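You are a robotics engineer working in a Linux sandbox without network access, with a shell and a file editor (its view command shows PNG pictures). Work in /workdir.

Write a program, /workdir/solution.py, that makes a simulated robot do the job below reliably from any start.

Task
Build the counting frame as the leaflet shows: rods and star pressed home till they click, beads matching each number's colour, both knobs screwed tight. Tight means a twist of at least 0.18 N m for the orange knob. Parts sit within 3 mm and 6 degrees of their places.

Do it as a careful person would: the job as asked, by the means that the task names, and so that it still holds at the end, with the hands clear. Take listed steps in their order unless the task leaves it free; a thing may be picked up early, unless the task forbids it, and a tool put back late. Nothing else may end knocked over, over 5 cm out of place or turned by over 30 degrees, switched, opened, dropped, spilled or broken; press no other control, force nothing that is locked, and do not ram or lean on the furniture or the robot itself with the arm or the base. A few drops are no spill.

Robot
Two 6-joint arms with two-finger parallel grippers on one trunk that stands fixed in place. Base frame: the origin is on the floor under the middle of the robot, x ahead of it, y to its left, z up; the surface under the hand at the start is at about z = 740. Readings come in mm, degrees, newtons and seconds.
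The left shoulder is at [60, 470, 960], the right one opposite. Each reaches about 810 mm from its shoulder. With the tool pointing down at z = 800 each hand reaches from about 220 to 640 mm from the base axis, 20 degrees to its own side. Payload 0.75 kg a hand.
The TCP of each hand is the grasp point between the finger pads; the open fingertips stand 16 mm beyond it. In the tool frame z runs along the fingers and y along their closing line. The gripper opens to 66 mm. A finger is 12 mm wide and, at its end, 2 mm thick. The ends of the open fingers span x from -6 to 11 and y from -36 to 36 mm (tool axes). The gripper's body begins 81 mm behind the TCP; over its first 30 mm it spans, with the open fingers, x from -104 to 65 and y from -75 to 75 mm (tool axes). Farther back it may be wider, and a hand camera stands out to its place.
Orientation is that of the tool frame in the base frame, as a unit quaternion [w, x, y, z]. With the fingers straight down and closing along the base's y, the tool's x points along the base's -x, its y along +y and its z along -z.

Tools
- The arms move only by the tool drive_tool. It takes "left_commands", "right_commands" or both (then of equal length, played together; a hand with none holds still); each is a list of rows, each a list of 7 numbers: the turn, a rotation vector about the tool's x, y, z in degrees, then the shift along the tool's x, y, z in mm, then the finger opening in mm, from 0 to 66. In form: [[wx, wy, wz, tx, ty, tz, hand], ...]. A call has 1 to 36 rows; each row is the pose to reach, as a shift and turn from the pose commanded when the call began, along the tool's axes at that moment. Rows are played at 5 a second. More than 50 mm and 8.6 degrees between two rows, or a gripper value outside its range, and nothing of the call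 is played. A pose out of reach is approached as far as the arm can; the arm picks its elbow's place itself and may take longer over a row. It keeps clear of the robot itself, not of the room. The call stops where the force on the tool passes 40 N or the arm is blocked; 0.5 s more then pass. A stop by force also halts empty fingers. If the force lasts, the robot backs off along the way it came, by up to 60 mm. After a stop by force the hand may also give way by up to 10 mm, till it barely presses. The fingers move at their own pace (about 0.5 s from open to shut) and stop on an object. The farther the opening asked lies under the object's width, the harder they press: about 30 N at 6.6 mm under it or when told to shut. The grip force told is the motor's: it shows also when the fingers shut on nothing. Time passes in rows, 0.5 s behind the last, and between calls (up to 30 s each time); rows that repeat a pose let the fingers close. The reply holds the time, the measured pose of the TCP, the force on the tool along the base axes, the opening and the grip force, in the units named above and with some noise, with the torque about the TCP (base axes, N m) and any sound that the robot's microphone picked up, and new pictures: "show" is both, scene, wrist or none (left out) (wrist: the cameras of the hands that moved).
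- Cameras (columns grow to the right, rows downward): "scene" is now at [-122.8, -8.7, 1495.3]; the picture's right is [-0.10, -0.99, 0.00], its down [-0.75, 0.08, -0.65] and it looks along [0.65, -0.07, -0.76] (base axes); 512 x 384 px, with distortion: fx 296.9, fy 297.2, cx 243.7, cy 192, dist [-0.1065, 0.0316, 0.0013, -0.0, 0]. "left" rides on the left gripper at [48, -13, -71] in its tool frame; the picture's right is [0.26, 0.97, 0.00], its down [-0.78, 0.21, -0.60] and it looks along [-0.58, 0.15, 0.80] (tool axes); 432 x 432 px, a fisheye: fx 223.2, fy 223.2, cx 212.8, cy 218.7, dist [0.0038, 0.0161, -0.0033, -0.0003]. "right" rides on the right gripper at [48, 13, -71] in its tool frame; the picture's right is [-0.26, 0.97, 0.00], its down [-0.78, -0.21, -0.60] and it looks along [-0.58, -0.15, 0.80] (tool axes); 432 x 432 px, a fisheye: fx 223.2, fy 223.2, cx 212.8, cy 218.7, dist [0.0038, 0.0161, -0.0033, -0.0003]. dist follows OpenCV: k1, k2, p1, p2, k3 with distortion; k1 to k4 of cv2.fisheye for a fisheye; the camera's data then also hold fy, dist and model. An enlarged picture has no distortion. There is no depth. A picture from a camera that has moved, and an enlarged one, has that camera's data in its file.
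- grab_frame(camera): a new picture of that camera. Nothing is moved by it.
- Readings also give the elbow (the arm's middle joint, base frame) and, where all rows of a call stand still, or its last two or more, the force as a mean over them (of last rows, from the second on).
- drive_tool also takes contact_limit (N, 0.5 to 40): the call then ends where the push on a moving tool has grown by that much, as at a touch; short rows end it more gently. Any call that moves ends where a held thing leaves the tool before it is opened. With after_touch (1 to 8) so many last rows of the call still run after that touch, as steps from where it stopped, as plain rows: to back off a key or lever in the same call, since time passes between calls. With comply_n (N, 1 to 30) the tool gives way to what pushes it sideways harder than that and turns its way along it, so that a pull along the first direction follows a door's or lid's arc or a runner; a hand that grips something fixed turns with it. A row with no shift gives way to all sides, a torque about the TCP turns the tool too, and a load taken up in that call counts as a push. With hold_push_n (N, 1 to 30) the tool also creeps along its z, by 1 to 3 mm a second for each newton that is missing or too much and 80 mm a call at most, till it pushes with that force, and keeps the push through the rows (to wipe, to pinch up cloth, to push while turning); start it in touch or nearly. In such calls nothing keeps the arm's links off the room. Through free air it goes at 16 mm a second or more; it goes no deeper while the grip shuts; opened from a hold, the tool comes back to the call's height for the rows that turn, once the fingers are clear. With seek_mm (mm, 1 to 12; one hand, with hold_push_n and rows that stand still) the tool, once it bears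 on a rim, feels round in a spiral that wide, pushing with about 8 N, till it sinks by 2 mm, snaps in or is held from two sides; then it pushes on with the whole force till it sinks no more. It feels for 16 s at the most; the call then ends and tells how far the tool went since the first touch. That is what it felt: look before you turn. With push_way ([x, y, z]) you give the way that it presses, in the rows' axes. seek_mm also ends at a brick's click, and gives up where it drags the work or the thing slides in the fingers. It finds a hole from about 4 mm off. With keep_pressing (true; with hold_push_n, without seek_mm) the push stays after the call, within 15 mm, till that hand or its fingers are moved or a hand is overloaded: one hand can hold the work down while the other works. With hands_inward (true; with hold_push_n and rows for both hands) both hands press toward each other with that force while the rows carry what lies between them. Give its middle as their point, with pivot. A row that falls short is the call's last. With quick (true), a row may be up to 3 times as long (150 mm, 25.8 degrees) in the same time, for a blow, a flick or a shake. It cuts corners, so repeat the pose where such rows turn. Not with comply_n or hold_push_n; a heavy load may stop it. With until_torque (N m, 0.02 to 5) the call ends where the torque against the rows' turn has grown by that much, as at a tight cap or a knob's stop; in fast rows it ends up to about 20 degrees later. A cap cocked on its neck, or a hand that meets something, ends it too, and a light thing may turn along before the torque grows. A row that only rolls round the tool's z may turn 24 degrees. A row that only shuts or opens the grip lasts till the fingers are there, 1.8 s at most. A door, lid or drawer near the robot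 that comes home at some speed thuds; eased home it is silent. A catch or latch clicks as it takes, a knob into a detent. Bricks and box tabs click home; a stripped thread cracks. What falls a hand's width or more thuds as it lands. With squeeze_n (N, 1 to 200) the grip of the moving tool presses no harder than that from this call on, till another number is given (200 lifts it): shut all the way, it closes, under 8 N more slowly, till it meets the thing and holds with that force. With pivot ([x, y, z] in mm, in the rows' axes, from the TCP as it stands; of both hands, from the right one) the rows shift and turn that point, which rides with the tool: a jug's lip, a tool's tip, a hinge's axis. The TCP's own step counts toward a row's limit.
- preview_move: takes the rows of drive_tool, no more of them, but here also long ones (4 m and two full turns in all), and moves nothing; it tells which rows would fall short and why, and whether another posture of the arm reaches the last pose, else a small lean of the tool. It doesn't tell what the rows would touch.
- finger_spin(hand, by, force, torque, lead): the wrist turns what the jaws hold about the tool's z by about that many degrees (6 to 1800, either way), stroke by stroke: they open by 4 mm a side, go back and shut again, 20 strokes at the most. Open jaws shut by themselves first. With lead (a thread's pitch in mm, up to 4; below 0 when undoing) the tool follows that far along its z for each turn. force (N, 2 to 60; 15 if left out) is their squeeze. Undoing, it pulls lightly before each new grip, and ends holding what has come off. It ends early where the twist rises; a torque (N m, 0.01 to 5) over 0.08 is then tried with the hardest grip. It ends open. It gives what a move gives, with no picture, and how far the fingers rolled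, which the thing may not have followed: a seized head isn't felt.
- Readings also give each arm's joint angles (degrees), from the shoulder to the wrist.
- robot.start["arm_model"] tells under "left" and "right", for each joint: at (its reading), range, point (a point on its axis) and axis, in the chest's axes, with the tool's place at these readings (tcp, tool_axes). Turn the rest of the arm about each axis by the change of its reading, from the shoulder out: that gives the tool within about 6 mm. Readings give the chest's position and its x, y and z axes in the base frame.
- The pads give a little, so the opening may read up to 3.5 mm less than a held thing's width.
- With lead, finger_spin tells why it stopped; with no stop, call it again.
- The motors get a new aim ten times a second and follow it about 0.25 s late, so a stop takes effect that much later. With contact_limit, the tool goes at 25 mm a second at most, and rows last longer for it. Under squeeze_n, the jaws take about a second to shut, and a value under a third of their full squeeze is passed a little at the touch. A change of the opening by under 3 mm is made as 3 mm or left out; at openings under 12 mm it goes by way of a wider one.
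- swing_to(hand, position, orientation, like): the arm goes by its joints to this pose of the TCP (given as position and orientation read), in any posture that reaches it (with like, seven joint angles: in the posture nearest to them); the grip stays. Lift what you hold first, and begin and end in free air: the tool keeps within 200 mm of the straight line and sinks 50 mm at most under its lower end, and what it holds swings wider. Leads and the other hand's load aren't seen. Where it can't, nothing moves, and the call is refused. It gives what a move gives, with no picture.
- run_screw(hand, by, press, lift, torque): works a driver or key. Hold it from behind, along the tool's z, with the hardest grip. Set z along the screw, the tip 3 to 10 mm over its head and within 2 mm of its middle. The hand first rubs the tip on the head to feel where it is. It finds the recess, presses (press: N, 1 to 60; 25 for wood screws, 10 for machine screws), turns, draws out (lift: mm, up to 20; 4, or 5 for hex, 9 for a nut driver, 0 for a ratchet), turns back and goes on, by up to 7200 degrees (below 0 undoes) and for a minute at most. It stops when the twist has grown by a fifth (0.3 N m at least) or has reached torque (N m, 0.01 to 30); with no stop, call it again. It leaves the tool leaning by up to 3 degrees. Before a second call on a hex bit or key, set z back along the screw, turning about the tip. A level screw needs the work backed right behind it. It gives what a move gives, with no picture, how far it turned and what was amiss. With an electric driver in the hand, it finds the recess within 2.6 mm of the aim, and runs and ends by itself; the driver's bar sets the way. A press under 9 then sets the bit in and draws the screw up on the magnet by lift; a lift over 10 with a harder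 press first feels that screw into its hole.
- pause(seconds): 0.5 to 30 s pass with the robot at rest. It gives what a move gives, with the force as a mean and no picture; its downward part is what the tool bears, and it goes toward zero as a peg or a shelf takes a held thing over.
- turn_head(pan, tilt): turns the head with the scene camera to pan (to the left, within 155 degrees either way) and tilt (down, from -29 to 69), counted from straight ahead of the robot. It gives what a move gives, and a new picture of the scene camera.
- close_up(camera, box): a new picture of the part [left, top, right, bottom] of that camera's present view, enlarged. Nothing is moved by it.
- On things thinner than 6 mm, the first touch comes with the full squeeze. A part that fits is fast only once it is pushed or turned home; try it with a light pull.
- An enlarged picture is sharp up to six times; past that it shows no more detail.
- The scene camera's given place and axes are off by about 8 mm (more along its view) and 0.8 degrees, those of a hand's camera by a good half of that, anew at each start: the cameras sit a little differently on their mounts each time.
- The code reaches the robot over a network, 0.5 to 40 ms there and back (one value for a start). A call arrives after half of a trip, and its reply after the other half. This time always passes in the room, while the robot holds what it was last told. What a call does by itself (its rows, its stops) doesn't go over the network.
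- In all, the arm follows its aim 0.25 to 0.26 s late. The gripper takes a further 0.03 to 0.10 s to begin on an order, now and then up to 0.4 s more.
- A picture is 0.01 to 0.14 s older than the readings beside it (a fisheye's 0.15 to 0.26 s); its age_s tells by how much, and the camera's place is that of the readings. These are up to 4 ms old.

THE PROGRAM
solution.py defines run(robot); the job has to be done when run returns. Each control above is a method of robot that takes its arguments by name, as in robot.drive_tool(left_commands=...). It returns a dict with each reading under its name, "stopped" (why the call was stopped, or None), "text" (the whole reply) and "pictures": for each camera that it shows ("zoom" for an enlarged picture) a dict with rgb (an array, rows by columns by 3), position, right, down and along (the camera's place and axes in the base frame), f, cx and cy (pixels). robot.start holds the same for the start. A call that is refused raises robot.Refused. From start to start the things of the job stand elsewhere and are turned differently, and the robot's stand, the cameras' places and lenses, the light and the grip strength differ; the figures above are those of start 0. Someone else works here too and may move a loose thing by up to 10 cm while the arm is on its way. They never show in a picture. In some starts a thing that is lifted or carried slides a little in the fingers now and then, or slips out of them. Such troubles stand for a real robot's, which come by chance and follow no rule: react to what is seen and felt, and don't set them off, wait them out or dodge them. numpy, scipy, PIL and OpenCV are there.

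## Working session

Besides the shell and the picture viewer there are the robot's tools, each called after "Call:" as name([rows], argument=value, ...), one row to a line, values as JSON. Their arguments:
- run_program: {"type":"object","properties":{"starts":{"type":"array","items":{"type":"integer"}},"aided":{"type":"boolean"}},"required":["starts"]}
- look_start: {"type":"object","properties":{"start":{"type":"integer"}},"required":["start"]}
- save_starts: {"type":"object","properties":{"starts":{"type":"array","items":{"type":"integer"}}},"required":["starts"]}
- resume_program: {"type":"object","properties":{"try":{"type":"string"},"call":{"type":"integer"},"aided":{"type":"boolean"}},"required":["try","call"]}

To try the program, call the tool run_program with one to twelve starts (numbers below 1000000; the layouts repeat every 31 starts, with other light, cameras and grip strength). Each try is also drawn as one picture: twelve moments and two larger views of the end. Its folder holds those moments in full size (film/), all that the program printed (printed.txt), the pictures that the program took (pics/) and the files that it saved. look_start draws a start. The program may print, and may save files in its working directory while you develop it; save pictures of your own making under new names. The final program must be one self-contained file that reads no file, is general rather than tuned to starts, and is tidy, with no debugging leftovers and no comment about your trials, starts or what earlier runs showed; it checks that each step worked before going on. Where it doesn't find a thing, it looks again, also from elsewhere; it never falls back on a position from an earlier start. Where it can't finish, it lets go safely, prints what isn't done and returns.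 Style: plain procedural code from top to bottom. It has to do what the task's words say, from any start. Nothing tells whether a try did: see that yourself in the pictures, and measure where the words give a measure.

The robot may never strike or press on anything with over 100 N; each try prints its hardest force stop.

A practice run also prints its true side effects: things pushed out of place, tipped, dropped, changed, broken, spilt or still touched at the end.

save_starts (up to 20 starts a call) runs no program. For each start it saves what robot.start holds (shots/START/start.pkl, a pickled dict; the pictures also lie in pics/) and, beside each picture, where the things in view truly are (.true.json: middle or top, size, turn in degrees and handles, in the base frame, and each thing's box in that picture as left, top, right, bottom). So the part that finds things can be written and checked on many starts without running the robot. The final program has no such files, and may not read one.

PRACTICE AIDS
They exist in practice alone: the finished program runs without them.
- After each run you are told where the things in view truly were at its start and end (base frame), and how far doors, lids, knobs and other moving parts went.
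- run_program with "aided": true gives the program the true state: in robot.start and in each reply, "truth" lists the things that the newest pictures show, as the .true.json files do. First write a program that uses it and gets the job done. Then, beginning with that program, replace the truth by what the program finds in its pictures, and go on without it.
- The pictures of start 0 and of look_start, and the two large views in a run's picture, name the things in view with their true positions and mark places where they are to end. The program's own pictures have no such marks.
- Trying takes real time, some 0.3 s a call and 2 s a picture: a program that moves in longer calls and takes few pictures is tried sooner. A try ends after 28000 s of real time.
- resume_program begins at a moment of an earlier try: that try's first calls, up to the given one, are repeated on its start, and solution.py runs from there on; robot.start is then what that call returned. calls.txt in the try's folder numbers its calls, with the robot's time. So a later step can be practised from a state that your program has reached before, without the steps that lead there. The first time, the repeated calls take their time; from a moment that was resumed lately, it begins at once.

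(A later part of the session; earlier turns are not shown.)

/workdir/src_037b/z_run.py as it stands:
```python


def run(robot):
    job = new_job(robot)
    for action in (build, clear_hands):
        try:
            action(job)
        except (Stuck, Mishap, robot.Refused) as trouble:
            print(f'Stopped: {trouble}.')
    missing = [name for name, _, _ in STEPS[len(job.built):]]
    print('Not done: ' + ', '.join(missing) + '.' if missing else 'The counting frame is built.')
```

```bash
cd /workdir && cat src/m_job.py src/z_run.py
```

```text
# ---------------------------------------------------------------- the job

STEPS = [(f'rod {number + 1}', 'rod', frame(hole + UP * (ROD_TOP - 63))) for number, hole in enumerate(HOLES)]
STEPS += [(f'{colour} bead {layer + 1}', colour, frame(hole + UP * (9 + 18 * layer)))
          for number, (colour, hole) in enumerate(zip(COLOURS, HOLES)) for layer in range(number + 1)]
STEPS += [('the top rail', 'rail', frame(POSTS.mean(0) + UP * (RAIL_TOP - 6)))]
STEPS += [(f'knob {number + 1}', 'knob', frame(post + UP * (RAIL_TOP + 11))) for number, post in enumerate(POSTS)]
STEPS += [('the star', 'star', frame(POSTS.mean(0) + UP * (RAIL_TOP + 6.5), yaw=90))]


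def carrier(job):
    return next((arm for arm in (job.left, job.right) if arm.load), None)


def take_stock(job, kind):
    """Backs the hands off, and finds the base and the loose parts anew."""
    back_off(job)
    before = job.placements[-1][:2]
    find_base(job)
    survey(job)
    if astray(job.placements[-1]) > 70 and not railed(job) and length(job.placements[-1][:2] - before) > 15:
        bring_base(job)
    if not carrier(job) and not any(part.kind == kind for part in job.loose):
        search(job, kind)


def install(job, kind, seat):
    """Fetches a part, puts it on its seat and makes it fast. After a mishap it looks round and takes the work up again."""
    arm, shaken = None, False
    for _ in range(16):
        try:
            if shaken:
                take_stock(job, kind)
            if carrier(job) or (arm is None and any(part.kind == kind for part in job.loose)):
                arm = carrier(job) or fetch(job, kind, job.base @ first_touch(kind, seat))
                put_on(job, arm, seat)
            elif arm is None:
                arm = nearest_arm(job, (job.base @ seat)[:3, 3])
                arm.clicked = False
            loose = len(job.loose)
            if made_fast(job, arm, kind, seat):
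                return
            arm, shaken = None, len(job.loose) == loose
            log('NOT THERE', kind)
        except Mishap as mishap:
            print(f'At the {kind}: {mishap}.')
            log('MISHAP', mishap)
            shaken = True
    raise Stuck(f'the {kind} could not be put in place')


def empty_hands(job):
    """Sets down what a hand still holds, and takes both hands away."""
    for arm in (job.left, job.right):
        if holding(arm):
            places = resting_places(job, arm.load, arm, True)
            if not places:
                raise Stuck(f'there is no room to set the {arm.load.kind} down')
            put_down(job, arm, min(places, key=lambda place: length(place[:2, 3] - arm.tool[:2, 3])))
        retire(job, arm)


def clear_lane(job):
    """Lays aside the parts that lie where the base is to be drawn."""
    for _ in range(4):
        part = next((part for part in job.loose if part.pose[0, 3] < 440 and abs(part.pose[1, 3]) < 200), None)
        if part is None:
            return
        try:
            if part.kind == 'rail' and not upright(part):
                lay_flat(job, part)
                continue
            plan, spot = plan_relay(job, part, part.pose)
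            log('lane', part.kind, plan.mark, None if spot is None else spot[:3, 3])
            if plan.mark < -6:
                return
            if pick(job, plan):
                put_down(job, plan.arm, spot)
        except Mishap as mishap:
            print(f'While making room: {mishap}.')
            log('MISHAP', mishap)
            back_off(job)
        empty_hands(job)
        survey(job)


def build(job):
    learn_errors(job)
    survey(job)
    clear_lane(job)
    set_up_base(job)
    survey(job)
    assemble(job)


def assemble(job):
    for name, kind, seat in STEPS[len(job.built):]:
        checkpoint(job, name.replace(' ', '_'))
        install(job, kind, seat)
        job.built.append(Record(kind=kind, pose=seat))
        job.empty_holes = job.empty_holes[1:]


def run(robot):
    job = new_job(robot)
    for action in (build, empty_hands):
        try:
            action(job)
        except (Stuck, Mishap, robot.Refused) as trouble:
            print(f'Stopped: {trouble}.')
    missing = [name for name, _, _ in STEPS[len(job.built):]]
    print('Not done: ' + ', '.join(missing) + '.' if missing else 'The counting frame is built.')
```

```bash
cd /workdir && cat src/a_geometry.py src/b_motion.py src/c_vision.py
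```

```text
"""Builds the counting frame of the leaflet with two soft arms that are guided by their cameras.

Lengths are in mm and angles in degrees. A pose is a 4 x 4 matrix in the robot's base frame; a step
is six numbers: a shift and a rotation vector along the base axes.
"""
import itertools
import re
from types import SimpleNamespace as Record

import cv2
import numpy as np
from scipy.optimize import least_squares
from scipy.spatial.transform import Rotation

TABLE = 740.0
UP = np.array([0.0, 0.0, 1.0])


class Stuck(Exception):
    """The job can't be finished."""


class Mishap(Exception):
    """Something didn't go as planned: look round and try again."""


# ---------------------------------------------------------------- geometry

def unit(vectors):
    vectors = np.asarray(vectors, float)
    return vectors / (np.linalg.norm(vectors, axis=-1, keepdims=True) + 1e-12)


def length(vectors):
    return np.linalg.norm(vectors, axis=-1)


def wrap(angle, period=360.0):
    return (angle + period / 2) % period - period / 2


def bearing(vector):
    return np.degrees(np.arctan2(vector[1], vector[0]))


def level(angle):
    """The level unit vector with this bearing."""
    return np.array([np.cos(np.radians(angle)), np.sin(np.radians(angle)), 0.0])


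def turn(vector):
    return cv2.Rodrigues(np.radians(np.asarray(vector, float)))[0]


def turn_of(axes):
    return np.degrees(Rotation.from_matrix(axes[..., :3, :3]).as_rotvec())


def frame(position, axes=None, yaw=0.0):
    pose = np.eye(4)
    pose[:3, :3] = turn(UP * yaw) if axes is None else axes
    pose[:3, 3] = position
    return pose


def inverse(pose):
    return np.linalg.inv(pose)


def carry(pose, points):
    return np.asarray(points, float) @ pose[:3, :3].T + pose[:3, 3]


def shifted(pose, shift):
    return frame(pose[:3, 3] + shift, pose[:3, :3])


def stepped(pose, step):
    return frame(pose[:3, 3] + step[:3], turn(step[3:]) @ pose[:3, :3])


def step_between(start, end):
    spin = end[..., :3, :3] @ np.swapaxes(start[..., :3, :3], -1, -2)
    return np.concatenate([end[..., :3, 3] - start[..., :3, 3], turn_of(spin)], -1)


def yaw_of(pose):
    return bearing(pose[:3, 0])


def tool_axes(heading, tilt=0.0, roll=0.0):
    """Fingers down, then tilted outward along the heading, then rolled about themselves."""
    return turn(UP * heading) @ turn([0, 180 - tilt, 0]) @ turn(UP * roll)


# ---------------------------------------------------------------- the arms' kinematics

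UPPER_ARM, FOREARM, HAND = np.array([60.0, 0.0, 300.0]), 300.0, 200.0
JOINT_AXES = (2, 1, 1, 2, 1, 2)
JOINT_RANGE = np.array([[-170, 170], [-100, 66], [26, 168], [-110, 110], [18, 118], [-168, 168]])
USUAL_JOINTS = np.array([0.0, 30.0, 70.0, 0.0, 70.0, 0.0])


def links(arm, joints):
    """The frames of the six joints and of the tool; the joints may be a stack of postures."""
    angles = np.radians(joints)
    offsets = (arm.shoulder, 0, UPPER_ARM, UP * FOREARM, 0, 0, UP * HAND)
    frames = []
    for index, offset in enumerate(offsets):
        link = np.broadcast_to(np.eye(4), angles.shape[:-1] + (4, 4)).copy()
        link[..., :3, 3] = offset
        if index < 6:
            a, b = (JOINT_AXES[index] + 1) % 3, (JOINT_AXES[index] + 2) % 3
            link[..., a, a] = link[..., b, b] = np.cos(angles[..., index])
            link[..., b, a] = np.sin(angles[..., index])
            link[..., a, b] = -link[..., b, a]
        frames.append(frames[-1] @ link if frames else link)
    return frames


def forward(arm, joints):
    return links(arm, joints)[-1]


def backward(arm, pose):
    """The joints for a pose with the elbow up; a pose that is too far gives a stretched arm."""
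    wrist = pose[:3, 3] - pose[:3, 2] * HAND - arm.shoulder
    upper, crook = length(UPPER_ARM), np.arctan2(UPPER_ARM[0], UPPER_ARM[2])
    bend = np.arccos(np.clip((wrist @ wrist - upper ** 2 - FOREARM ** 2) / (2 * upper * FOREARM), -1, 1))
    lean = np.arctan2(length(wrist[:2]), wrist[2]) - np.arctan2(FOREARM * np.sin(bend), upper + FOREARM * np.cos(bend))
    rest = (turn(UP * bearing(wrist)) @ turn([0, np.degrees(lean + bend), 0])).T @ pose[:3, :3]
    return np.degrees([np.arctan2(wrist[1], wrist[0]), lean - crook, bend + crook, np.arctan2(rest[1, 2], rest[0, 2]),
                       np.arccos(np.clip(rest[2, 2], -1, 1)), np.arctan2(rest[2, 1], -rest[2, 0])])


def jacobian(arm, joints, point):
    """The step of a point that rides with the tool, for one degree of each joint."""
    frames = links(arm, joints)
    axes = np.array([frames[index][:3, axis] for index, axis in enumerate(JOINT_AXES)])
    levers = point - np.array([link[:3, 3] for link in frames[:6]])
    return np.vstack([np.radians(np.cross(axes, levers)).T, axes.T])


def joint_errors(joints, error):
    """True minus read joint angles: an offset, a part that grows with the angle, and sag."""
    lean = np.radians(np.cumsum(joints[..., [1, 2, 4]], -1))
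    wrong = error[:6] + error[6:12] * np.radians(joints - USUAL_JOINTS)
    wrong[..., [1, 2, 4]] += error[12:15] * (np.sin(lean) - [0.5, 1.0, 0.0])
    return wrong


def true_tool(arm, joints):
    return forward(arm, joints + joint_errors(joints, arm.error))


def joints_for(arm, pose):
    """The joint readings at which the tool truly has this pose."""
    true = backward(arm, pose)
    return true - joint_errors(true - joint_errors(true, arm.error), arm.error)


def room_of(joints):
    """How many degrees the joints stay within their range; below 0 they are out of it."""
    return min(np.min(joints - JOINT_RANGE[:, 0]), np.min(JOINT_RANGE[:, 1] - joints))


def room_in_joints(arm, pose):
    return room_of(joints_for(arm, pose))


# ---------------------------------------------------------------- moving

CAMERA_PLACE = np.array([48.0, 13.0, -71.0])
OPEN, SHUT = 66.0, 0.0
STIFFNESS = np.array([2.5, 4.0, 5.5, 1.2, 2.3, 0.6])


def read_pose(reply, side):
    w, x, y, z = reply[side + '_orientation']
    return frame(reply[side + '_position'], Rotation.from_quat([x, y, z, w]).as_matrix())


def picture_pose(picture):
    axes = np.array([picture['right'], picture['down'], picture['along']], float).T
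    return frame(picture['position'], Rotation.from_matrix(axes).as_matrix())


def new_arm(robot, side):
    start, sign = robot.start, 1 if side == 'left' else -1
    tool, camera = read_pose(start, side), picture_pose(start['pictures'][side])
    mount = frame(CAMERA_PLACE * [1, -sign, 1], tool[:3, :3].T @ camera[:3, :3])
    shoulder = np.add(start['chest position'], start['arm_model'][side]['point'][1]).round()
    arm = Record(robot=robot, side=side, sign=sign, shoulder=shoulder, mount=mount, error=np.zeros(21),
                 bias=tool[:3, 3] - (camera @ inverse(mount))[:3, 3], lens=start['pictures'][side],
                 balance=None, command=tool, adrift=False, opening=OPEN, load=None, clicked=False)
    note(arm, start)
    return arm


def note(arm, reply):
    """Keeps what a reply tells about the arm."""
    arm.reply, arm.still = reply, False
    arm.joints = backward(arm, shifted(read_pose(reply, arm.side), -arm.bias))
    arm.tool = true_tool(arm, arm.joints)
    arm.width = reply[arm.side + '_opening']
    arm.force = np.array(reply[arm.side + '_ft_force'])
    arm.clicked |= bool(re.search(r'heard:.*(snap|click)', reply.get('text', '')))


def droop(arm, joints):
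    """How far each joint hangs under its command, and how far friction holds it back either way."""
    frames = links(arm, joints)
    reach = length(0.7 * frames[4][:2, 3] + 0.3 * frames[6][:2, 3] - arm.shoulder[:2])
    hang = np.array([0.0, 0.0033 * reach - 0.33, 0.4, 0.0, 0.05, 0.0])
    return hang, np.array([0.15, 0.4 + 0.52 * hang[1], 0.42, 0.2, 0.28, 0.15])


def play(arm, commands, opening=None, **options):
    """Commands these joint postures, one a row, with rows put in where a step is too long."""
    arm.opening = arm.opening if opening is None else opening
    poses = [arm.command]
    for joints in commands:
        last = poses[-1]
        step = step_between(last, forward(arm, joints))
        rolling = length(step[:3]) + length(np.cross(step[3:], last[:3, 2])) < 1e-4
        count = int(max(length(step[:3]) / 48, length(step[3:]) / (23.5 if rolling else 8.3))) + 1
        poses += [stepped(last, step * (index + 1) / count) for index in range(count)]
    for first in range(1, len(poses), 36):
        moves = [inverse(arm.command) @ pose for pose in poses[first:first + 36]]
        rows = [[*map(float, turn_of(move)), *map(float, move[:3, 3]), float(arm.opening)] for move in moves]
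        reply = arm.robot.drive_tool(**{arm.side + '_commands': rows}, **options)
        note(arm, reply)
        if reply['stopped'] or 'out of reach' in reply['text']:
            arm.command, arm.adrift = forward(arm, rest_command(arm, arm.joints)), True
            return reply['stopped']
        arm.command = poses[first + len(moves) - 1]
    return None


def rest_command(arm, joints):
    """The command under which the arm stays at these joints without straining."""
    return joints - droop(arm, joints)[0]


def follow(arm, path, opening=None):
    """Moves through these joint postures, with each joint led by its friction."""
    commands, last = [], arm.joints
    for joints in path:
        hang, friction = droop(arm, joints)
        commands.append(joints - hang + friction * np.clip((joints - last) / 0.1, -1, 1))
        last = joints
    stopped = play(arm, commands + [commands[-1], rest_command(arm, last)], opening)
    if stopped:
        raise Mishap(stopped)


def line(arm, *poses, speed=25.0):
    """Moves the tool straight from pose to pose, by this many mm a row."""
    path, last = [], arm.tool
    for pose in poses:
        step = step_between(last, pose)
        count = int(max(length(step[:3]) / speed, length(step[3:]) / 6.0)) + 1
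        path += [joints_for(arm, stepped(last, step * (index + 1) / count)) for index in range(count)]
        last = pose
    if min(room_of(joints) for joints in path) < min(room_of(arm.joints) - 2, -6):
        raise Mishap(f'the {arm.side} hand has no straight way to its goal')
    follow(arm, path)


def swing(arm, pose):
    """Goes to a pose by the joints, in free air, and tells whether it could. After this the
    commanded pose is known exactly, which it is not once a move has been stopped."""
    joints = rest_command(arm, joints_for(arm, pose))
    command = forward(arm, joints)
    x, y, z, w = Rotation.from_matrix(command[:3, :3]).as_quat()
    like = np.insert(joints * [-arm.sign, 1, 1, -arm.sign, 1, -arm.sign], 2, 0.0)
    try:
        reply = arm.robot.swing_to(hand=arm.side, position=command[:3, 3].tolist(),
                                   orientation=[float(w), float(x), float(y), float(z)], like=like.tolist())
    except arm.robot.Refused:
        return False
    note(arm, reply)
    arm.command, arm.adrift = command, bool(reply['stopped'])
    return not arm.adrift


def wait(arm):
    """Waits till the arm has come to rest, as pictures are older than their readings."""
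    for _ in range(4):
        if arm.still:
            break
        before = arm.tool
        note(arm, arm.robot.pause(seconds=0.5))
        arm.still = length(arm.tool[:3, 3] - before[:3, 3]) < 0.8


def parked(arm):
    return frame([250, arm.sign * 430, TABLE + 320], tool_axes(0))


# ---------------------------------------------------------------- pictures

WOOD_TINT = np.array([1.0, 0.81, 0.60])
PAINTS = {'purple': (256, 322, 0.28), 'blue': (195, 256, 0.33), 'red': (338, 370, 0.52), 'green': (80, 178, 0.27),
          'orange': (10, 27, 0.72), 'yellow': (36, 60, 0.68)}


def camera_pose(job, camera):
    """Where a camera truly is."""
    if camera is job.scene:
        return camera.given @ stepped(np.eye(4), camera.error)
    return camera.tool @ stepped(camera.mount, camera.error[15:])


def look(job, camera, points, margin=0.0):
    """An enlarged picture that takes in these points and a margin in mm round them."""
    if camera is not job.scene:
        wait(camera)
    lens, local = camera.lens, carry(inverse(camera_pose(job, camera)), np.reshape(points, (-1, 3)))
    radius = np.minimum(np.arctan2(length(local[:, :2]), local[:, 2]), 1.0)
    if lens.get('model') != 'fisheye':
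        radius = np.tan(radius) * (1 + lens.get('dist', [0])[0] * np.tan(radius) ** 2 * 0.8)
    pixels = unit(local[:, :2]) * radius[:, None] * lens['f'] + [lens['cx'], lens['cy']]
    border = (margin / length(local) * lens['f'])[:, None]
    size = np.array(lens['rgb'].shape[1::-1])
    low = np.clip((pixels - border).min(0), 0, size - 24)
    high = np.clip((pixels + border).max(0), low + 24, size)
    picture = job.robot.close_up(camera=camera.side, box=[*map(int, low), *map(int, high)])['pictures']['zoom']
    joints = None
    if camera is not job.scene:
        camera.joints = joints = backward(camera, picture_pose(picture) @ inverse(camera.mount))
        camera.tool = true_tool(camera, joints)
    return new_view(camera, picture['rgb'], picture['f'], [picture['cx'], picture['cy']], camera_pose(job, camera), joints)


def new_view(camera, rgb, focal, centre, pose, joints):
    image = cv2.GaussianBlur(rgb.astype(np.float32), (0, 0), 0.7)
    if camera.balance is None:
        camera.balance = colour_balance(image)
    return Record(camera=camera, image=image * camera.balance, focal=focal, centre=np.array(centre), pose=pose, joints=joints)


def colour_balance(image):
    """The gains that give the wood in a picture its usual tint."""
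    hue, saturation, value = np.moveaxis(cv2.cvtColor(image / 255, cv2.COLOR_RGB2HSV), -1, 0)
    wood = image[(hue > 12) & (hue < 75) & (saturation > 0.15) & (value > 0.3) & (value < 0.98)]
    if len(wood) < 1000:
        return np.ones(3, np.float32)
    gains = WOOD_TINT / np.median(wood / wood[:, :1], 0)
    return (gains / gains.mean()).astype(np.float32)


def painted(colours, paint, depth=1.0):
    """Which of these colours are of this paint. Less depth admits the paler shades of a glossy flank."""
    hue, saturation, value = np.moveaxis(cv2.cvtColor(np.ascontiguousarray(colours / 255), cv2.COLOR_RGB2HSV), -1, 0)
    low, high, least = PAINTS[paint]
    return ((hue - low) % 360 < high - low) & (saturation > least * depth) & (saturation * value > (0.3 if least > 0.6 else 0.08) * depth)


def project(view, points):
    local = carry(inverse(view.pose), points)
    return local[..., :2] / np.maximum(local[..., 2:], 1.0) * view.focal + view.centre


def in_picture(view, pixels, border=2):
    return np.all((pixels > border) & (pixels < np.array(view.image.shape[1::-1]) - 1 - border), -1)


def sample(image, pixels):
    pixels = pixels.astype(np.float32)
    return cv2.remap(image, pixels[..., 0], pixels[..., 1], cv2.INTER_LINEAR, borderMode=cv2.BORDER_REPLICATE)


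def on_level(view, pixels, height):
    """Where the rays through these pixels meet a level plane."""
    flat = (np.reshape(pixels, (-1, 2)) - view.centre) / view.focal
    rays = np.c_[flat, np.ones(len(flat))] @ view.pose[:3, :3].T
    return view.pose[:3, 3] + rays * ((height - view.pose[2, 3]) / np.minimum(rays[:, 2], -1e-3))[:, None]


def patches(view, mask, height, least, most):
    """The middles, on a level plane, of the patches of a mask that show so many square mm to the camera."""
    _, _, stats, middles = cv2.connectedComponentsWithStats(mask.astype(np.uint8))
    places = on_level(view, middles[1:], height)
    local = carry(inverse(view.pose), places)
    area = stats[1:, 4] * (local[:, 2] / view.focal) ** 2 * local[:, 2] / length(local)
    return places[(area > least) & (area < most)]


# ---------------------------------------------------------------- fitting shapes to pictures
# A shape is a function of the eye's place in the thing's own frame. It gives the outlines seen from
# there as (points, tangents, kind), running counter-clockwise. The kind is a paint, 'hole', 'steel' or 'wood'.

def ring(middle, radius, count=16):
    angles = np.arange(count) * 2 * np.pi / count
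    spokes = np.c_[np.cos(angles), np.sin(angles), np.zeros(count)]
    return middle + radius * spokes, np.cross(UP, spokes)


def lathe(profile, middle=(0.0, 0.0, 0.0)):
    """Points on the body that a profile of (radius, height) sweeps out round an upright axis."""
    return np.vstack([ring(np.add(middle, UP * height), radius, 48)[0] for radius, height in profile])


def silhouette(bodies, eye, spacing):
    """The outline of convex bodies taken together; each is a cloud of points."""
    middle = np.vstack(bodies).mean(0)
    toward = unit(eye - middle)
    across = unit(np.cross(toward, [0.31, 0.57, 0.11]))

    def flat(points):
        return (points - eye) @ np.c_[across, np.cross(toward, across)] * (length(eye - middle) / ((eye - points) @ toward))[:, None]

    hulls = [body[cv2.convexHull(flat(body).astype(np.float32), returnPoints=False)[:, 0]] for body in bodies]
    rims = [np.roll(flat(hull), -1, 0) - flat(hull) for hull in hulls]
    pieces = []
    for hull, rim in zip(hulls, rims):
        run = np.append(0, np.cumsum(length(rim)))
        marks = np.arange(spacing / 2, run[-1], spacing)
        side = np.searchsorted(run, marks) - 1
        sides = (np.roll(hull, -1, 0) - hull)[side]
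        points = hull[side] + sides * ((marks - run[side]) / length(rim)[side])[:, None]
        free = np.ones(len(points), bool)
        for other, other_rim in zip(hulls, rims):
            if other is not hull:
                outward = unit(other_rim[:, ::-1] * [1, -1])
                free &= np.sum((flat(points)[:, None] - flat(other)) * outward, -1).max(1) > 0.8
        pieces.append((points[free], unit(sides[free])))
    return tuple(map(np.vstack, zip(*pieces)))


def find_edges(view, points, tangents, kind, reach):
    """Seeks the edge across each outline point. Gives the outward normals, how far out the edges lie,
    which were found, which are in the picture, and the size of a pixel there."""
    rays = points - view.pose[:3, 3]
    normals = unit(np.cross(rays, tangents))
    pixel = np.maximum(rays @ view.pose[:3, 2], 1.0) / view.focal
    stride = max(reach, 2.5 * np.median(pixel)) / 12
    gap = int(np.clip(np.ceil(1.2 * np.median(pixel) / stride), 1, 6))
    skirt = 2 * gap + 1
    offsets = np.arange(-12 - skirt, 13 + skirt) * stride
    across = points[:, None] + offsets[:, None] * normals[:, None]
    smear = tangents * np.maximum(pixel, 0.6 if kind == 'wood' else 0.0)[:, None]
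    colours = sum(sample(view.image, project(view, across + way * smear[:, None])) for way in (-1, 0, 1)) / 3
    inner, outer = colours[:, :25], colours[:, -25:]
    rise = colours[:, skirt + gap:skirt + gap + 25] - colours[:, skirt - gap:skirt - gap + 25]
    strength = length(rise)
    if kind in PAINTS:
        fitting = painted(inner, kind, 0.65) & ~painted(outer, kind, 0.8)
    elif kind == 'hole':
        fitting = inner.sum(-1) < 0.62 * outer.sum(-1)
    elif kind == 'steel':
        fitting = (inner[..., 0] < 1.3 * inner[..., 2] + 10) & (outer[..., 0] > 1.2 * outer[..., 2])
    else:
        fitting = (inner.sum(-1) > 150) & (inner[..., 0] > 1.12 * inner[..., 2])
    peak = (strength[:, 1:-1] >= strength[:, :-2]) & (strength[:, 1:-1] >= strength[:, 2:]) & fitting[:, 1:-1]
    score = np.sqrt(strength[:, 1:-1]) * peak * np.exp(-0.5 * (np.arange(-11, 12) / 11) ** 2)
    best, each = score.argmax(1) + 1, np.arange(len(points))
    before, top, after = (strength[each, best + way] for way in (-1, 0, 1))
    found = peak[each, best - 1] & (top > (5 if kind == 'wood' else 12))
    distance = (best - 12 + 0.5 * (before - after) / np.minimum(before - 2 * top + after, -1e-6)) * stride
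    shown = in_picture(view, project(view, points), 4)
    return normals, np.where(found, distance, 0.0), found & shown, shown, pixel


def new_part(shape, pose, spread):
    """A thing to be fitted: its shape, its expected pose and how far it may be from that."""
    return Record(shape=shape, pose=pose, spread=np.array(spread, float), support=0.0, count=0)


def gather_edges(view, part, reach):
    """Points on the edges found for a part, with their normals and weights, and how many were sought."""
    rows, sought = [np.zeros((0, 8))], 0
    for points, tangents, kind in part.shape(carry(inverse(part.pose), view.pose[:3, 3])):
        if not len(points):
            continue
        points = carry(part.pose, points)
        normals, distance, found, shown, pixel = find_edges(view, points, tangents @ part.pose[:3, :3].T, kind, reach)
        noise = np.hypot(0.12, 0.4 * pixel) * (1.5 if kind == 'wood' else 1.0)
        rows.append(np.c_[points, normals, distance, noise][found])
        sought += shown.sum()
    return np.vstack(rows), sought


def fit(views, part, reaches=(4.0, 2.0, 1.0)):
    """Moves a part till its outlines lie on the edges in the views, and notes how well they do."""
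    expected, prior = part.pose, np.diag(part.spread ** -2.0)
    for reach in reaches:
        gathered = [gather_edges(view, part, reach) for view in views]
        edges = np.vstack([rows for rows, _ in gathered])
        normals, distance, noise = edges[:, 3:6], edges[:, 6], edges[:, 7]
        slopes = np.c_[normals, np.radians(np.cross(edges[:, :3] - part.pose[:3, 3], normals))]
        pull, step = prior @ step_between(part.pose, expected), np.zeros(6)
        for tolerance in np.geomspace(reach, reach / 8, 6):
            weights = 1 / (1 + ((distance - slopes @ step) / np.maximum(tolerance, 1.5 * noise)) ** 2) ** 2 / (2 * noise) ** 2
            part.certainty = slopes.T @ (slopes * weights[:, None])
            step = np.linalg.solve(part.certainty + prior, slopes.T @ (weights * distance) + pull)
        part.pose = stepped(part.pose, step)
    part.count = int(np.sum(np.abs(distance - slopes @ step) < 2.5 * noise))
    part.support = part.count / max(sum(sought for _, sought in gathered), 1)
    return part
```

```bash
cd /workdir && cat src/f_parts.py src/g_survey.py
```

```text
# ---------------------------------------------------------------- the loose parts
# The frame of each lies in its middle, with z along its hole or length. The rail's x runs along it,
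# and the star's x toward one of its points.

HEIGHTS = {'rod': 126.0, 'rail': 12.0, 'knob': 24.0, 'star': 13.0, **dict.fromkeys(COLOURS, 18.0)}
RADII = {'rod': 4.0, 'rail': 14.0, 'knob': 14.0, 'star': 26.0, **dict.fromkeys(COLOURS, 15.0)}
PAINT_OF = {'knob': 'orange', 'star': 'yellow', **{colour: colour for colour in COLOURS}}
TRAY_FLOOR, HOLDER_FLOOR, HOLDER_TOP = 5.0, 9.0, 35.0
RAIL_HALF, PEG_HEIGHT = 135.0, 9.0
RAIL_HOLES = np.array([[along, 0.0, 6.0] for along in (-122, -75, -25, 25, 75, 122)])


def rounded_rim(radius, height, rim):
    angles = np.radians([0, 22.5, 45, 67.5, 90])
    return list(zip(radius - rim + rim * np.cos(angles), height + np.sign(height) * rim * (np.sin(angles) - 1)))


def star_point(angle):
    corners = np.vstack([ring(level(angle) * 23, 3, 24)[0], level(angle + 36) * 14, level(angle - 36) * 14, np.zeros(3)])
    return np.vstack([corners + UP * 6.5, corners - UP * 6.5])


BODIES = {'knob': [lathe(rounded_rim(14, 12, 4) + [(14, -3.4)]), lathe([(8.7, -3.4), (8.7, -12)])],
          'star': [star_point(angle) for angle in range(0, 360, 72)],
          'post': [lathe([(9, -90), (9, -19.8), (8.2, -19)]), lathe([(4, -19), (4, -1.2), (2.8, 0)])],
          'rod': [lathe([(2.8, -63), (4, -61.8), (4, 61.8), (2.8, 63)])],
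          **dict.fromkeys(COLOURS, [lathe(rounded_rim(15, 9, 3.2) + rounded_rim(15, -9, 3.2))])}


def rail_shape(eye):
    corners = np.array([[RAIL_HALF * x, 14.0 * y, 6.0] for x, y in ((-1, -1), (1, -1), (1, 1), (-1, 1), (-1, -1))])
    sides = [(np.linspace(start, end, count + 2)[1:-1], np.tile(unit(end - start), (count, 1)))
             for start, end, count in zip(corners, corners[1:], (40, 8, 40, 8))]
    holes = [ring(hole, 4.45) for hole in RAIL_HOLES]
    return [(*map(np.vstack, zip(*holes)), 'hole'), (*map(np.vstack, zip(*sides)), 'wood')]


def rod_shape(eye):
    """The flanks of a rod and, more closely set, the rims of its ends. From near by, the end's bevel shows too."""
    points, tangents = silhouette(BODIES['rod'], eye, 0.6)
    kept = (np.abs(tangents[:, 2]) < 0.9) | (np.arange(len(points)) % 4 == 0)
    outlines = [(points[kept], tangents[kept], 'wood')]
    if eye[2] > 80 and length(eye) < 400:
        points, tangents = ring(UP * 61.8, 4.0, 28)
        near = np.sum(unit(points * [1, 1, 0]) * unit(eye - points), 1) > 0.15
        outlines += [(points[near], tangents[near], 'wood'), (*ring(UP * 63, 2.8, 24), 'wood')]
    return outlines


def post_shape(eye):
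    """The outline of a post with its stud; its frame lies in the stud's tip."""
    points, tangents = silhouette(BODIES['post'], eye, 1.0)
    stud, shaft = points[:, 2] > -17, (points[:, 2] < -17) & (points[:, 2] > -85) & (np.arange(len(points)) % 2 == 0)
    return [(points[stud], tangents[stud], 'steel'), (points[shaft], tangents[shaft], 'wood')]


def shape_of(kind):
    if kind in PAINT_OF:
        return lambda eye: [(*silhouette(BODIES[kind], eye, 1.5), PAINT_OF[kind])]
    return {'rail': rail_shape, 'rod': rod_shape, 'post': post_shape}[kind]


def outlines_of(kind, eye, hidden):
    """The outlines of a part but for what lies between the two heights that are hidden."""
    outlines = [(points, tangents, edge, (points[:, 2] < hidden[0]) | (points[:, 2] > hidden[1])) for points, tangents, edge in shape_of(kind)(eye)]
    return [(points[kept], tangents[kept], edge) for points, tangents, edge, kept in outlines]


def fitted(views, kind, pose, spread, reaches=(4.0, 2.5, 1.5, 1.0), pivot=0.0, hidden=(99, 99)):
    """A part fitted to views. Its spread holds for the point at the pivot's height."""
    def shape(eye):
        return [(points - UP * pivot, tangents, edge) for points, tangents, edge in outlines_of(kind, eye + UP * pivot, hidden)]

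    part = fit(views, new_part(shape, pose @ frame(UP * pivot), spread), reaches)
    part.kind, part.pose = kind, part.pose @ frame(-UP * pivot)
    return part


def best_of(parts):
    return max(parts, key=lambda part: part.support, default=None)


def upright(part):
    return part.pose[2, 2] > 0.75


def lying(position, heading):
    """The pose of a thing that lies on its side, with its z along the heading."""
    return frame(position, turn(UP * heading) @ turn([0, 90, 0]))


def floor_behind(job, view, point, rise):
    """The height of what a thing lies on that is seen toward this point, with its middle so far over that."""
    local = carry(inverse(job.base), on_level(view, project(view, point), job.base[2, 3] + rise)[0])
    return job.base[2, 3] if np.all(np.abs(local[:2]) < BASE_HALF[:2]) else job.table + TRAY_FLOOR


def painted_parts(job, view, kind):
    """The beads of one colour, the knobs or the star that a view shows, upright or fallen over."""
    parts = []
    for place in patches(view, painted(view.image, PAINT_OF[kind]), job.table + TRAY_FLOOR + HEIGHTS[kind] / 2, 250, 2200):
        floor = floor_behind(job, view, place, HEIGHTS[kind] / 2)
        place = on_level(view, project(view, place), floor + HEIGHTS[kind] / 2)[0]
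        part = best_of(fitted([view], kind, frame(place, yaw=yaw), [6, 6, 3, 2, 2, 20 if kind == 'star' else 0.1])
                       for yaw in ((0, 18, 36, 54) if kind == 'star' else (0,)))
        if part.support < 0.8 and kind != 'star':
            place = on_level(view, project(view, place), floor + RADII[kind] - 2)[0]
            poses = [lying(place, heading) for heading in range(0, 360 if kind == 'knob' else 180, 30)]
            poses += [frame(place, turn([180, 0, 0]))] * (kind == 'knob')
            fallen = best_of(fitted([view], kind, pose, [6, 6, 3, 4, 4, 15]) for pose in poses)
            part = fallen if fallen.support > max(part.support + 0.15, 0.75) else part
        if part.support > 0.45:
            parts.append(part)
    return parts


def greenness(image):
    """A measure in which the rods' paler wood exceeds the other wood and the white trays."""
    return image @ np.float32([-0.53, 1.0, -0.47]) / (image.sum(-1) + 30) * 1000


def plainest_rod(view, poses, moves, hidden):
    """Tries a rod at each of these poses, shifted by each of the moves. Gives the pose at which its outline
    stands out best, the first pose and short moves being favoured, and how plainly it does (about 1 at best)."""
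    image = cv2.GaussianBlur(view.image, (0, 0), 0.8)
    shades, tint = np.log(image + 25) * 100, cv2.GaussianBlur(greenness(image), (0, 0), 1.2)
    woody = ((image[..., 0] > 1.2 * image[..., 2]) | (image[..., 0] < 90)).astype(np.float32)
    eye, best = view.pose[:3, 3], (-np.inf, None, 0.0)
    for pose in poses:
        points, tangents = map(np.vstack, zip(*[outline[:2] for outline in outlines_of('rod', carry(inverse(pose), eye), hidden)[:2]]))
        points, tangents = carry(pose, points), tangents @ pose[:3, :3].T
        along, across = (unit(project(view, points + 0.1 * way) - project(view, points)) for way in (tangents, unit(np.cross(points - eye, tangents))))
        pixels = project(view, points + moves[:, None])
        rise, run = (length(sample(shades, pixels + 2 * way) - sample(shades, pixels - 2 * way)) for way in (across, along))
        paler = sample(tint, pixels - 4 * across) - sample(tint, pixels + 4 * across)
        signs = (np.clip((rise - run) / 14, -0.3, 1) + 0.6 * np.clip(paler / 5, -1, 1)) * sample(woody, pixels - 4 * across) - 0.25
        sums = np.sum(signs * in_picture(view, pixels), 1)
        scores = sums - 0.15 * (length(moves) + length(step_between(poses[0], pose)[3:]))
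        if scores.max() > best[0]:
            best = scores.max(), shifted(pose, moves[scores.argmax()]), sums[scores.argmax()] / len(points)
    return best[1:]


def rod_tint(view):
    """How much greener than the wood round it each pixel is, and which pixels are of wood."""
    image = cv2.GaussianBlur(view.image, (0, 0), 1.0)
    tint = greenness(image)
    woody = (image[..., 2] < 0.85 * image[..., 0]) & (image[..., 2] > 0.45 * image[..., 0]) & (image[..., 0] > 60) & (tint < 25)
    around = cv2.medianBlur(np.clip(np.where(woody, tint, 0) * 4 + 128, 0, 255).astype(np.uint8), 31) / np.float32(4) - 32
    return np.clip(tint - around, -2, 6) * woody, woody


def rod_likeness(view, tint, woody, axis, height):
    """How much each pixel looks like the middle of a rod with this axis, at about this height."""
    pixels = np.moveaxis(np.indices(woody.shape)[::-1], 0, -1)
    places = on_level(view, pixels, height).reshape(*woody.shape, 3)
    along = unit(project(view, places + axis) - pixels)
    across = along[..., ::-1] * [1, -1]
    slopes = np.stack([cv2.Sobel(view.image, cv2.CV_32F, 1 - way, way) / 8 for way in (0, 1)], -1)
    edge = np.clip(length(np.sum(slopes * across[:, :, None], -1)) - length(np.sum(slopes * along[:, :, None], -1)), 0, 6).astype(np.float32)
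    half = across * (RADII['rod'] * view.focal / length(places - view.pose[:3, 3]))[..., None]
    return (np.minimum(sample(edge, pixels + half), sample(edge, pixels - half)) * woody + tint).astype(np.float32)


def rods_along(view, likeness, axis, height, seen):
    """Rods with this axis whose upper end is at this height and shows for the length seen."""
    ends = on_level(view, np.argwhere(likeness > 3)[:, ::-1], height)[:30000]
    if not len(ends):
        return []
    inside, beyond = (sample(likeness, project(view, ends[:, None] + np.outer(steps, axis)))
                      for steps in (-np.arange(1, seen, 3), np.arange(6, 24, 3)))
    scores = inside.mean(1) + 0.4 * (inside[:, :6].mean(1) - beyond.mean(1) - np.quantile(inside, 0.5, 1))
    rods = []
    while len(rods) < 6 and scores.max() > 3.0:
        end = ends[scores.argmax()]
        rods.append((scores.max(), end - axis * HEIGHTS['rod'] / 2))
        column = project(view, end + np.outer([100, -120], axis))
        scores[distance_to_segments(project(view, ends), column[:1], column[1:]) < 8 * view.focal / length(end - view.pose[:3, 3])] = 0
    return rods


def standing_rods(job, view):
    """The rods that stand upright in the holder."""
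    top = job.table + HOLDER_FLOOR + HEIGHTS['rod']
    likeness = rod_likeness(view, *rod_tint(view), UP, top - 50)
    rods = []
    for score, middle in rods_along(view, likeness, UP, top, 95):
        rods.append(fitted([view], 'rod', frame(middle), [4, 4, 0.5, 1, 1, 0.1], (2, 1.5), 60.0, (-70, -35)))
        rods[-1].support *= min(score / 8, 1.0)
    return [rod for rod in rods if rod.support > 0.35 and rod.pose[0, 3] > 330]


def fallen_rods(job, view):
    """Rods that lie on their side, as strips of paler wood between two edges. Their support is how clearly that shows."""
    tint, woody = rod_tint(view)
    layers, height = np.dstack([view.image, tint, woody]).astype(np.float32), job.table + RADII['rod'] + 1
    middle, ticks, found = on_level(view, np.array(woody.shape[::-1]) / 2, height)[0], np.arange(-300, 300, 1.5), []
    for heading in range(0, 180, 3):
        places = middle + ticks[:, None, None] * level(heading) + ticks[:, None] * level(heading + 90)
        pixels = project(view, places)
        chart = np.dstack([sample(layers[..., :3], pixels), sample(layers[..., 3:], pixels)])
        along, across = (length(np.gradient(chart[..., :3], axis=axis)) for axis in (0, 1))
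        edge = cv2.dilate(np.clip(across - along, 0, 12), np.ones((1, 2)))
        likeness = (np.minimum(np.roll(edge, 3, 1), np.roll(edge, -3, 1)) / 2 * chart[..., 4] + chart[..., 3]) * in_picture(view, pixels)
        thirds = [np.roll(cv2.blur(likeness.astype(np.float32), (1, 27)), shift, 0) for shift in (-28, 0, 28, -58, 58)]
        scores = (np.mean(thirds[:3], 0) + np.min(thirds[:3], 0)) / 2 - 0.2 * np.maximum(*thirds[3:])
        peaks = (scores == cv2.dilate(scores, np.ones((41, 9)))) & (scores > 4)
        found += [(score, place, heading) for score, place in zip(scores[peaks], places[peaks])]
    rods = []
    for score, place, heading in sorted(found, key=lambda peak: -peak[0]):
        place = on_level(view, project(view, place), floor_behind(job, view, place, 4.0) + 2.5)[0]
        if all(distance_to_segments(place, *carry(rod.pose, [[UP * 70], [-UP * 70]])) > 10 for rod in rods):
            rods.append(Record(kind='rod', pose=lying(place, heading), support=score / 10, count=40))
    return rods


def rails_in_view(job, view):
    """The rail as found by the row of its holes. The outer ones tell it from the rods' holder."""
    grey, height = view.image.sum(-1), job.table + 22
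    size = int(14 * view.focal / length(on_level(view, view.centre, height)[0] - view.pose[:3, 3])) | 1
    around = cv2.morphologyEx(grey, cv2.MORPH_CLOSE, cv2.getStructuringElement(cv2.MORPH_ELLIPSE, (size, size)))
    dark = (grey < 0.6 * around) & (view.image[..., 0] >= view.image[..., 2]) & (around > 150)
    spots, guesses = patches(view, dark, height, 10, 90), []
    for one, other in itertools.permutations(spots[:80], 2):
        if abs(length(other - one) - 50) < 5:
            places = (one + other) / 2 + np.outer(RAIL_HOLES[:, 0] / 50, other - one)
            misses = length(places[:, None] - spots).min(1)
            matched = misses < 5 + np.abs(RAIL_HOLES[:, 0]) / 30
            if matched.sum() >= 4 and (matched[0] or matched[-1]):
                guesses.append((np.minimum(misses, 9).sum(), frame((one + other) / 2 - UP * 6, yaw=bearing(other - one))))
    rail = best_of(fitted([view], 'rail', pose @ frame([0, 0, 6], turn([roll, 0, 0])) @ frame([0, 0, -6]), [10, 10, 10, 12, 12, 4], (6, 4, 3, 2, 1.5))
                   for _, pose in sorted(guesses, key=lambda guess: guess[0])[:4] for roll in (-25, 0, 25))
    return [rail] if rail and rail.support > 0.4 else []


def parts_in_view(job, view, kind):
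    if kind in PAINT_OF:
        return painted_parts(job, view, kind)
    return rails_in_view(job, view) if kind == 'rail' else standing_rods(job, view)


# ---------------------------------------------------------------- what lies on the table
# Obstacles are rows of balls: x, y, z and radius.

TILES = ((545, 0), (545, -340), (545, 340), (330, -260), (330, 260), (330, 0))
PLATFORM_EDGE, PLATFORM_TOP, LEAFLET_EDGE, TRAY_DEPTH = 180.0, 835.0, 715.0, 312.0


def balls(points, radius):
    points = np.reshape(points, (-1, 3))
    return np.c_[points, np.full(len(points), radius)]


def grid(*ticks):
    return np.array(list(itertools.product(*ticks)), float)


def balls_of(kind):
    if kind == 'rod':
        return balls(grid([0], [0], np.linspace(-59, 59, 21)), 4.0)
    if kind == 'rail':
        return balls(np.vstack([grid(np.linspace(-129, 129, 31), [-8, 8], [0]), UP * 9]), 6.2)
    half = HEIGHTS[kind] / 2 - 3
    return balls([ring(UP * height, RADII[kind] - 3, 14)[0] for height in (-half, 0, half)], 3.2)


BALLS = {kind: balls_of(kind) for kind in HEIGHTS}
BLOCK_BALLS = balls(grid(np.linspace(-138, 138, 24), np.linspace(-53, 53, 10), [-7]), 7.5)
POST_BALLS = np.vstack([balls(grid([0], [0], np.arange(5, 92, 7)), 9.5), balls(grid([0], [0], np.arange(95, 114, 6)), 4.5)])
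SHOULDER_BALLS = balls([ring([60, side, height], 75, 20)[0] for side in (470, -470) for height in range(850, 1000, 25)], 15.0)
LANE = balls(grid(range(230, 460, 20), range(-150, 131, 20), [TABLE]), 10.0)


def placed(pose, cloud):
    return np.c_[carry(pose, cloud[:, :3]), cloud[:, 3]]


def obstacles(job, without=None):
    """All that a hand has to keep clear of, but for one part or one post, given by its number."""
    clouds = [SHOULDER_BALLS, job.rims, job.holder, placed(job.base, BLOCK_BALLS)]
    clouds += [placed(job.base @ frame(post), POST_BALLS) for number, post in enumerate(POSTS) if number is not without]
    clouds += [placed(job.base @ part.pose, BALLS[part.kind]) for part in job.built if part is not without]
    clouds += [placed(part.pose, BALLS[part.kind]) for part in job.loose if part is not without]
    return np.vstack(clouds)


def tray_rims(job, views):
    """The rims of the white trays, from the near part of the table as seen from above."""
    cell = 4.0
    xs, ys = np.arange(230, 600, cell), np.arange(-620, 620, cell)
    places = grid(xs, ys, [job.table + 17]).reshape(len(xs), len(ys), 3)
    white = np.zeros(places.shape[:2], np.uint8)
    for view in views:
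        colours = sample(view.image, project(view, places))
        white |= in_picture(view, project(view, places)) & (colours[..., 2] > 0.8 * colours[..., 0]) & (colours.min(-1) > 75)
    rims = [np.zeros((0, 4))]
    for contour in cv2.findContours(cv2.morphologyEx(white, cv2.MORPH_OPEN, np.ones((3, 3))), cv2.RETR_EXTERNAL, cv2.CHAIN_APPROX_SIMPLE)[0]:
        corners = cv2.boxPoints(cv2.minAreaRect(contour))[:, ::-1] * cell + [xs[0], ys[0]]
        one, other = np.c_[corners[np.argsort(corners[:, 0])[:2]], np.full(2, job.table + 11)]
        if cv2.contourArea(contour) * cell ** 2 > 8000 and 150 < length(other - one) < 320:
            across = unit(other - one)
            back = np.cross(across, UP) * np.sign(across[1])
            corners = np.array([one, other, other, one]) + 7 * np.outer([1, -1, -1, 1], across) + np.outer([9, 9, TRAY_DEPTH, TRAY_DEPTH], back)
            rims += [balls(np.linspace(start, end, 32), 7.0) for start, end in zip(corners, np.roll(corners, 1, 0))]
    return np.vstack(rims)


def in_line(view, points, cloud, margin):
    """The share of these points that a view shows within a margin of the balls of a cloud."""
    scale = length(cloud[:, :3] - view.pose[:3, 3]) / view.focal
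    gaps = length(project(view, np.reshape(points, (-1, 1, 3))) - project(view, cloud[:, :3])) * scale - cloud[:, 3]
    return np.mean(gaps.min(1, initial=np.inf) < margin)


def on_the_frame(job, view, part):
    """Whether what looks like a part is rather something of the frame itself."""
    if part.kind == 'rail':
        return bool(np.all(np.abs(carry(inverse(job.base), part.pose[:3, 3]))[:2] < [BASE_HALF[0], 45]))
    alike = [placed(job.base @ seat, BALLS[kind]) for _, kind, seat in STEPS[:len(job.built) + 1] if kind == part.kind]
    if part.kind == 'rod':
        alike += [placed(job.base @ frame(post), POST_BALLS) for post in POSTS]
        if upright(part):
            alike.append(placed(job.base, BLOCK_BALLS))
    points = placed(part.pose, BALLS['rod'])[:, :3] if part.kind == 'rod' else part.pose[:3, 3]
    return bool(alike) and in_line(view, points, np.vstack(alike), 7.0) > 0.6


def believable(job, view, parts):
    """Those of these parts that lie loose, but for any at a place where a hand has looked for it in vain."""
    return [part for part in parts if part.pose[0, 3] < LEAFLET_EDGE + 10 and not on_the_frame(job, view, part)
            and all(other.kind != part.kind or length(other.pose[:3, 3] - part.pose[:3, 3]) > 12 for other in job.phantoms)]


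def distinct(parts):
    """These parts with the clearest first, and each only once."""
    kept = []
    for part in sorted(parts, key=lambda part: -part.support * min(part.count, 40)):
        if all(length(part.pose[:3, 3] - other.pose[:3, 3]) > 20 for other in kept):
            kept.append(part)
    return kept


def head_views(job):
    return [look(job, job.scene, grid([x - 175, x + 185], [y - 175, y + 175], [job.table, job.table + 60])) for x, y in TILES]


def note_holder(job):
    """Takes the holder to lie under the row of standing rods, once all four are seen."""
    rods = np.array([part.pose[:3, 3] for part in job.loose if part.kind == 'rod' and upright(part)])
    if len(rods) == 4:
        way = np.linalg.svd(rods - rods.mean(0))[2][0]
        middle = np.append(rods.mean(0)[:2], job.table + HOLDER_TOP - 8)
        job.holder = balls(middle + grid(np.arange(-92, 93, 11.5), [-8, 8]) @ [way, np.cross(UP, way)], 8.5)


def survey(job):
    """Looks the whole table over with the head's camera and notes the loose parts and the trays."""
    views = head_views(job)
    job.rims, job.loose = tray_rims(job, views), []
    for kind, count in {'rod': 4, 'rail': 1, 'knob': 2, 'star': 1, 'purple': 1, 'blue': 2, 'red': 3, 'green': 4}.items():
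        count -= sum(part.kind == kind for part in [*job.built, job.left.load, job.right.load] if part)
        job.loose += distinct([part for view in views if count for part in believable(job, view, parts_in_view(job, view, kind))])[:count]
    note_holder(job)
    log('survey', [(p.kind, *p.pose[:3, 3].round().astype(int).tolist(), round(p.pose[2, 2].item(), 1), round(float(p.support), 2)) for p in job.loose])
```

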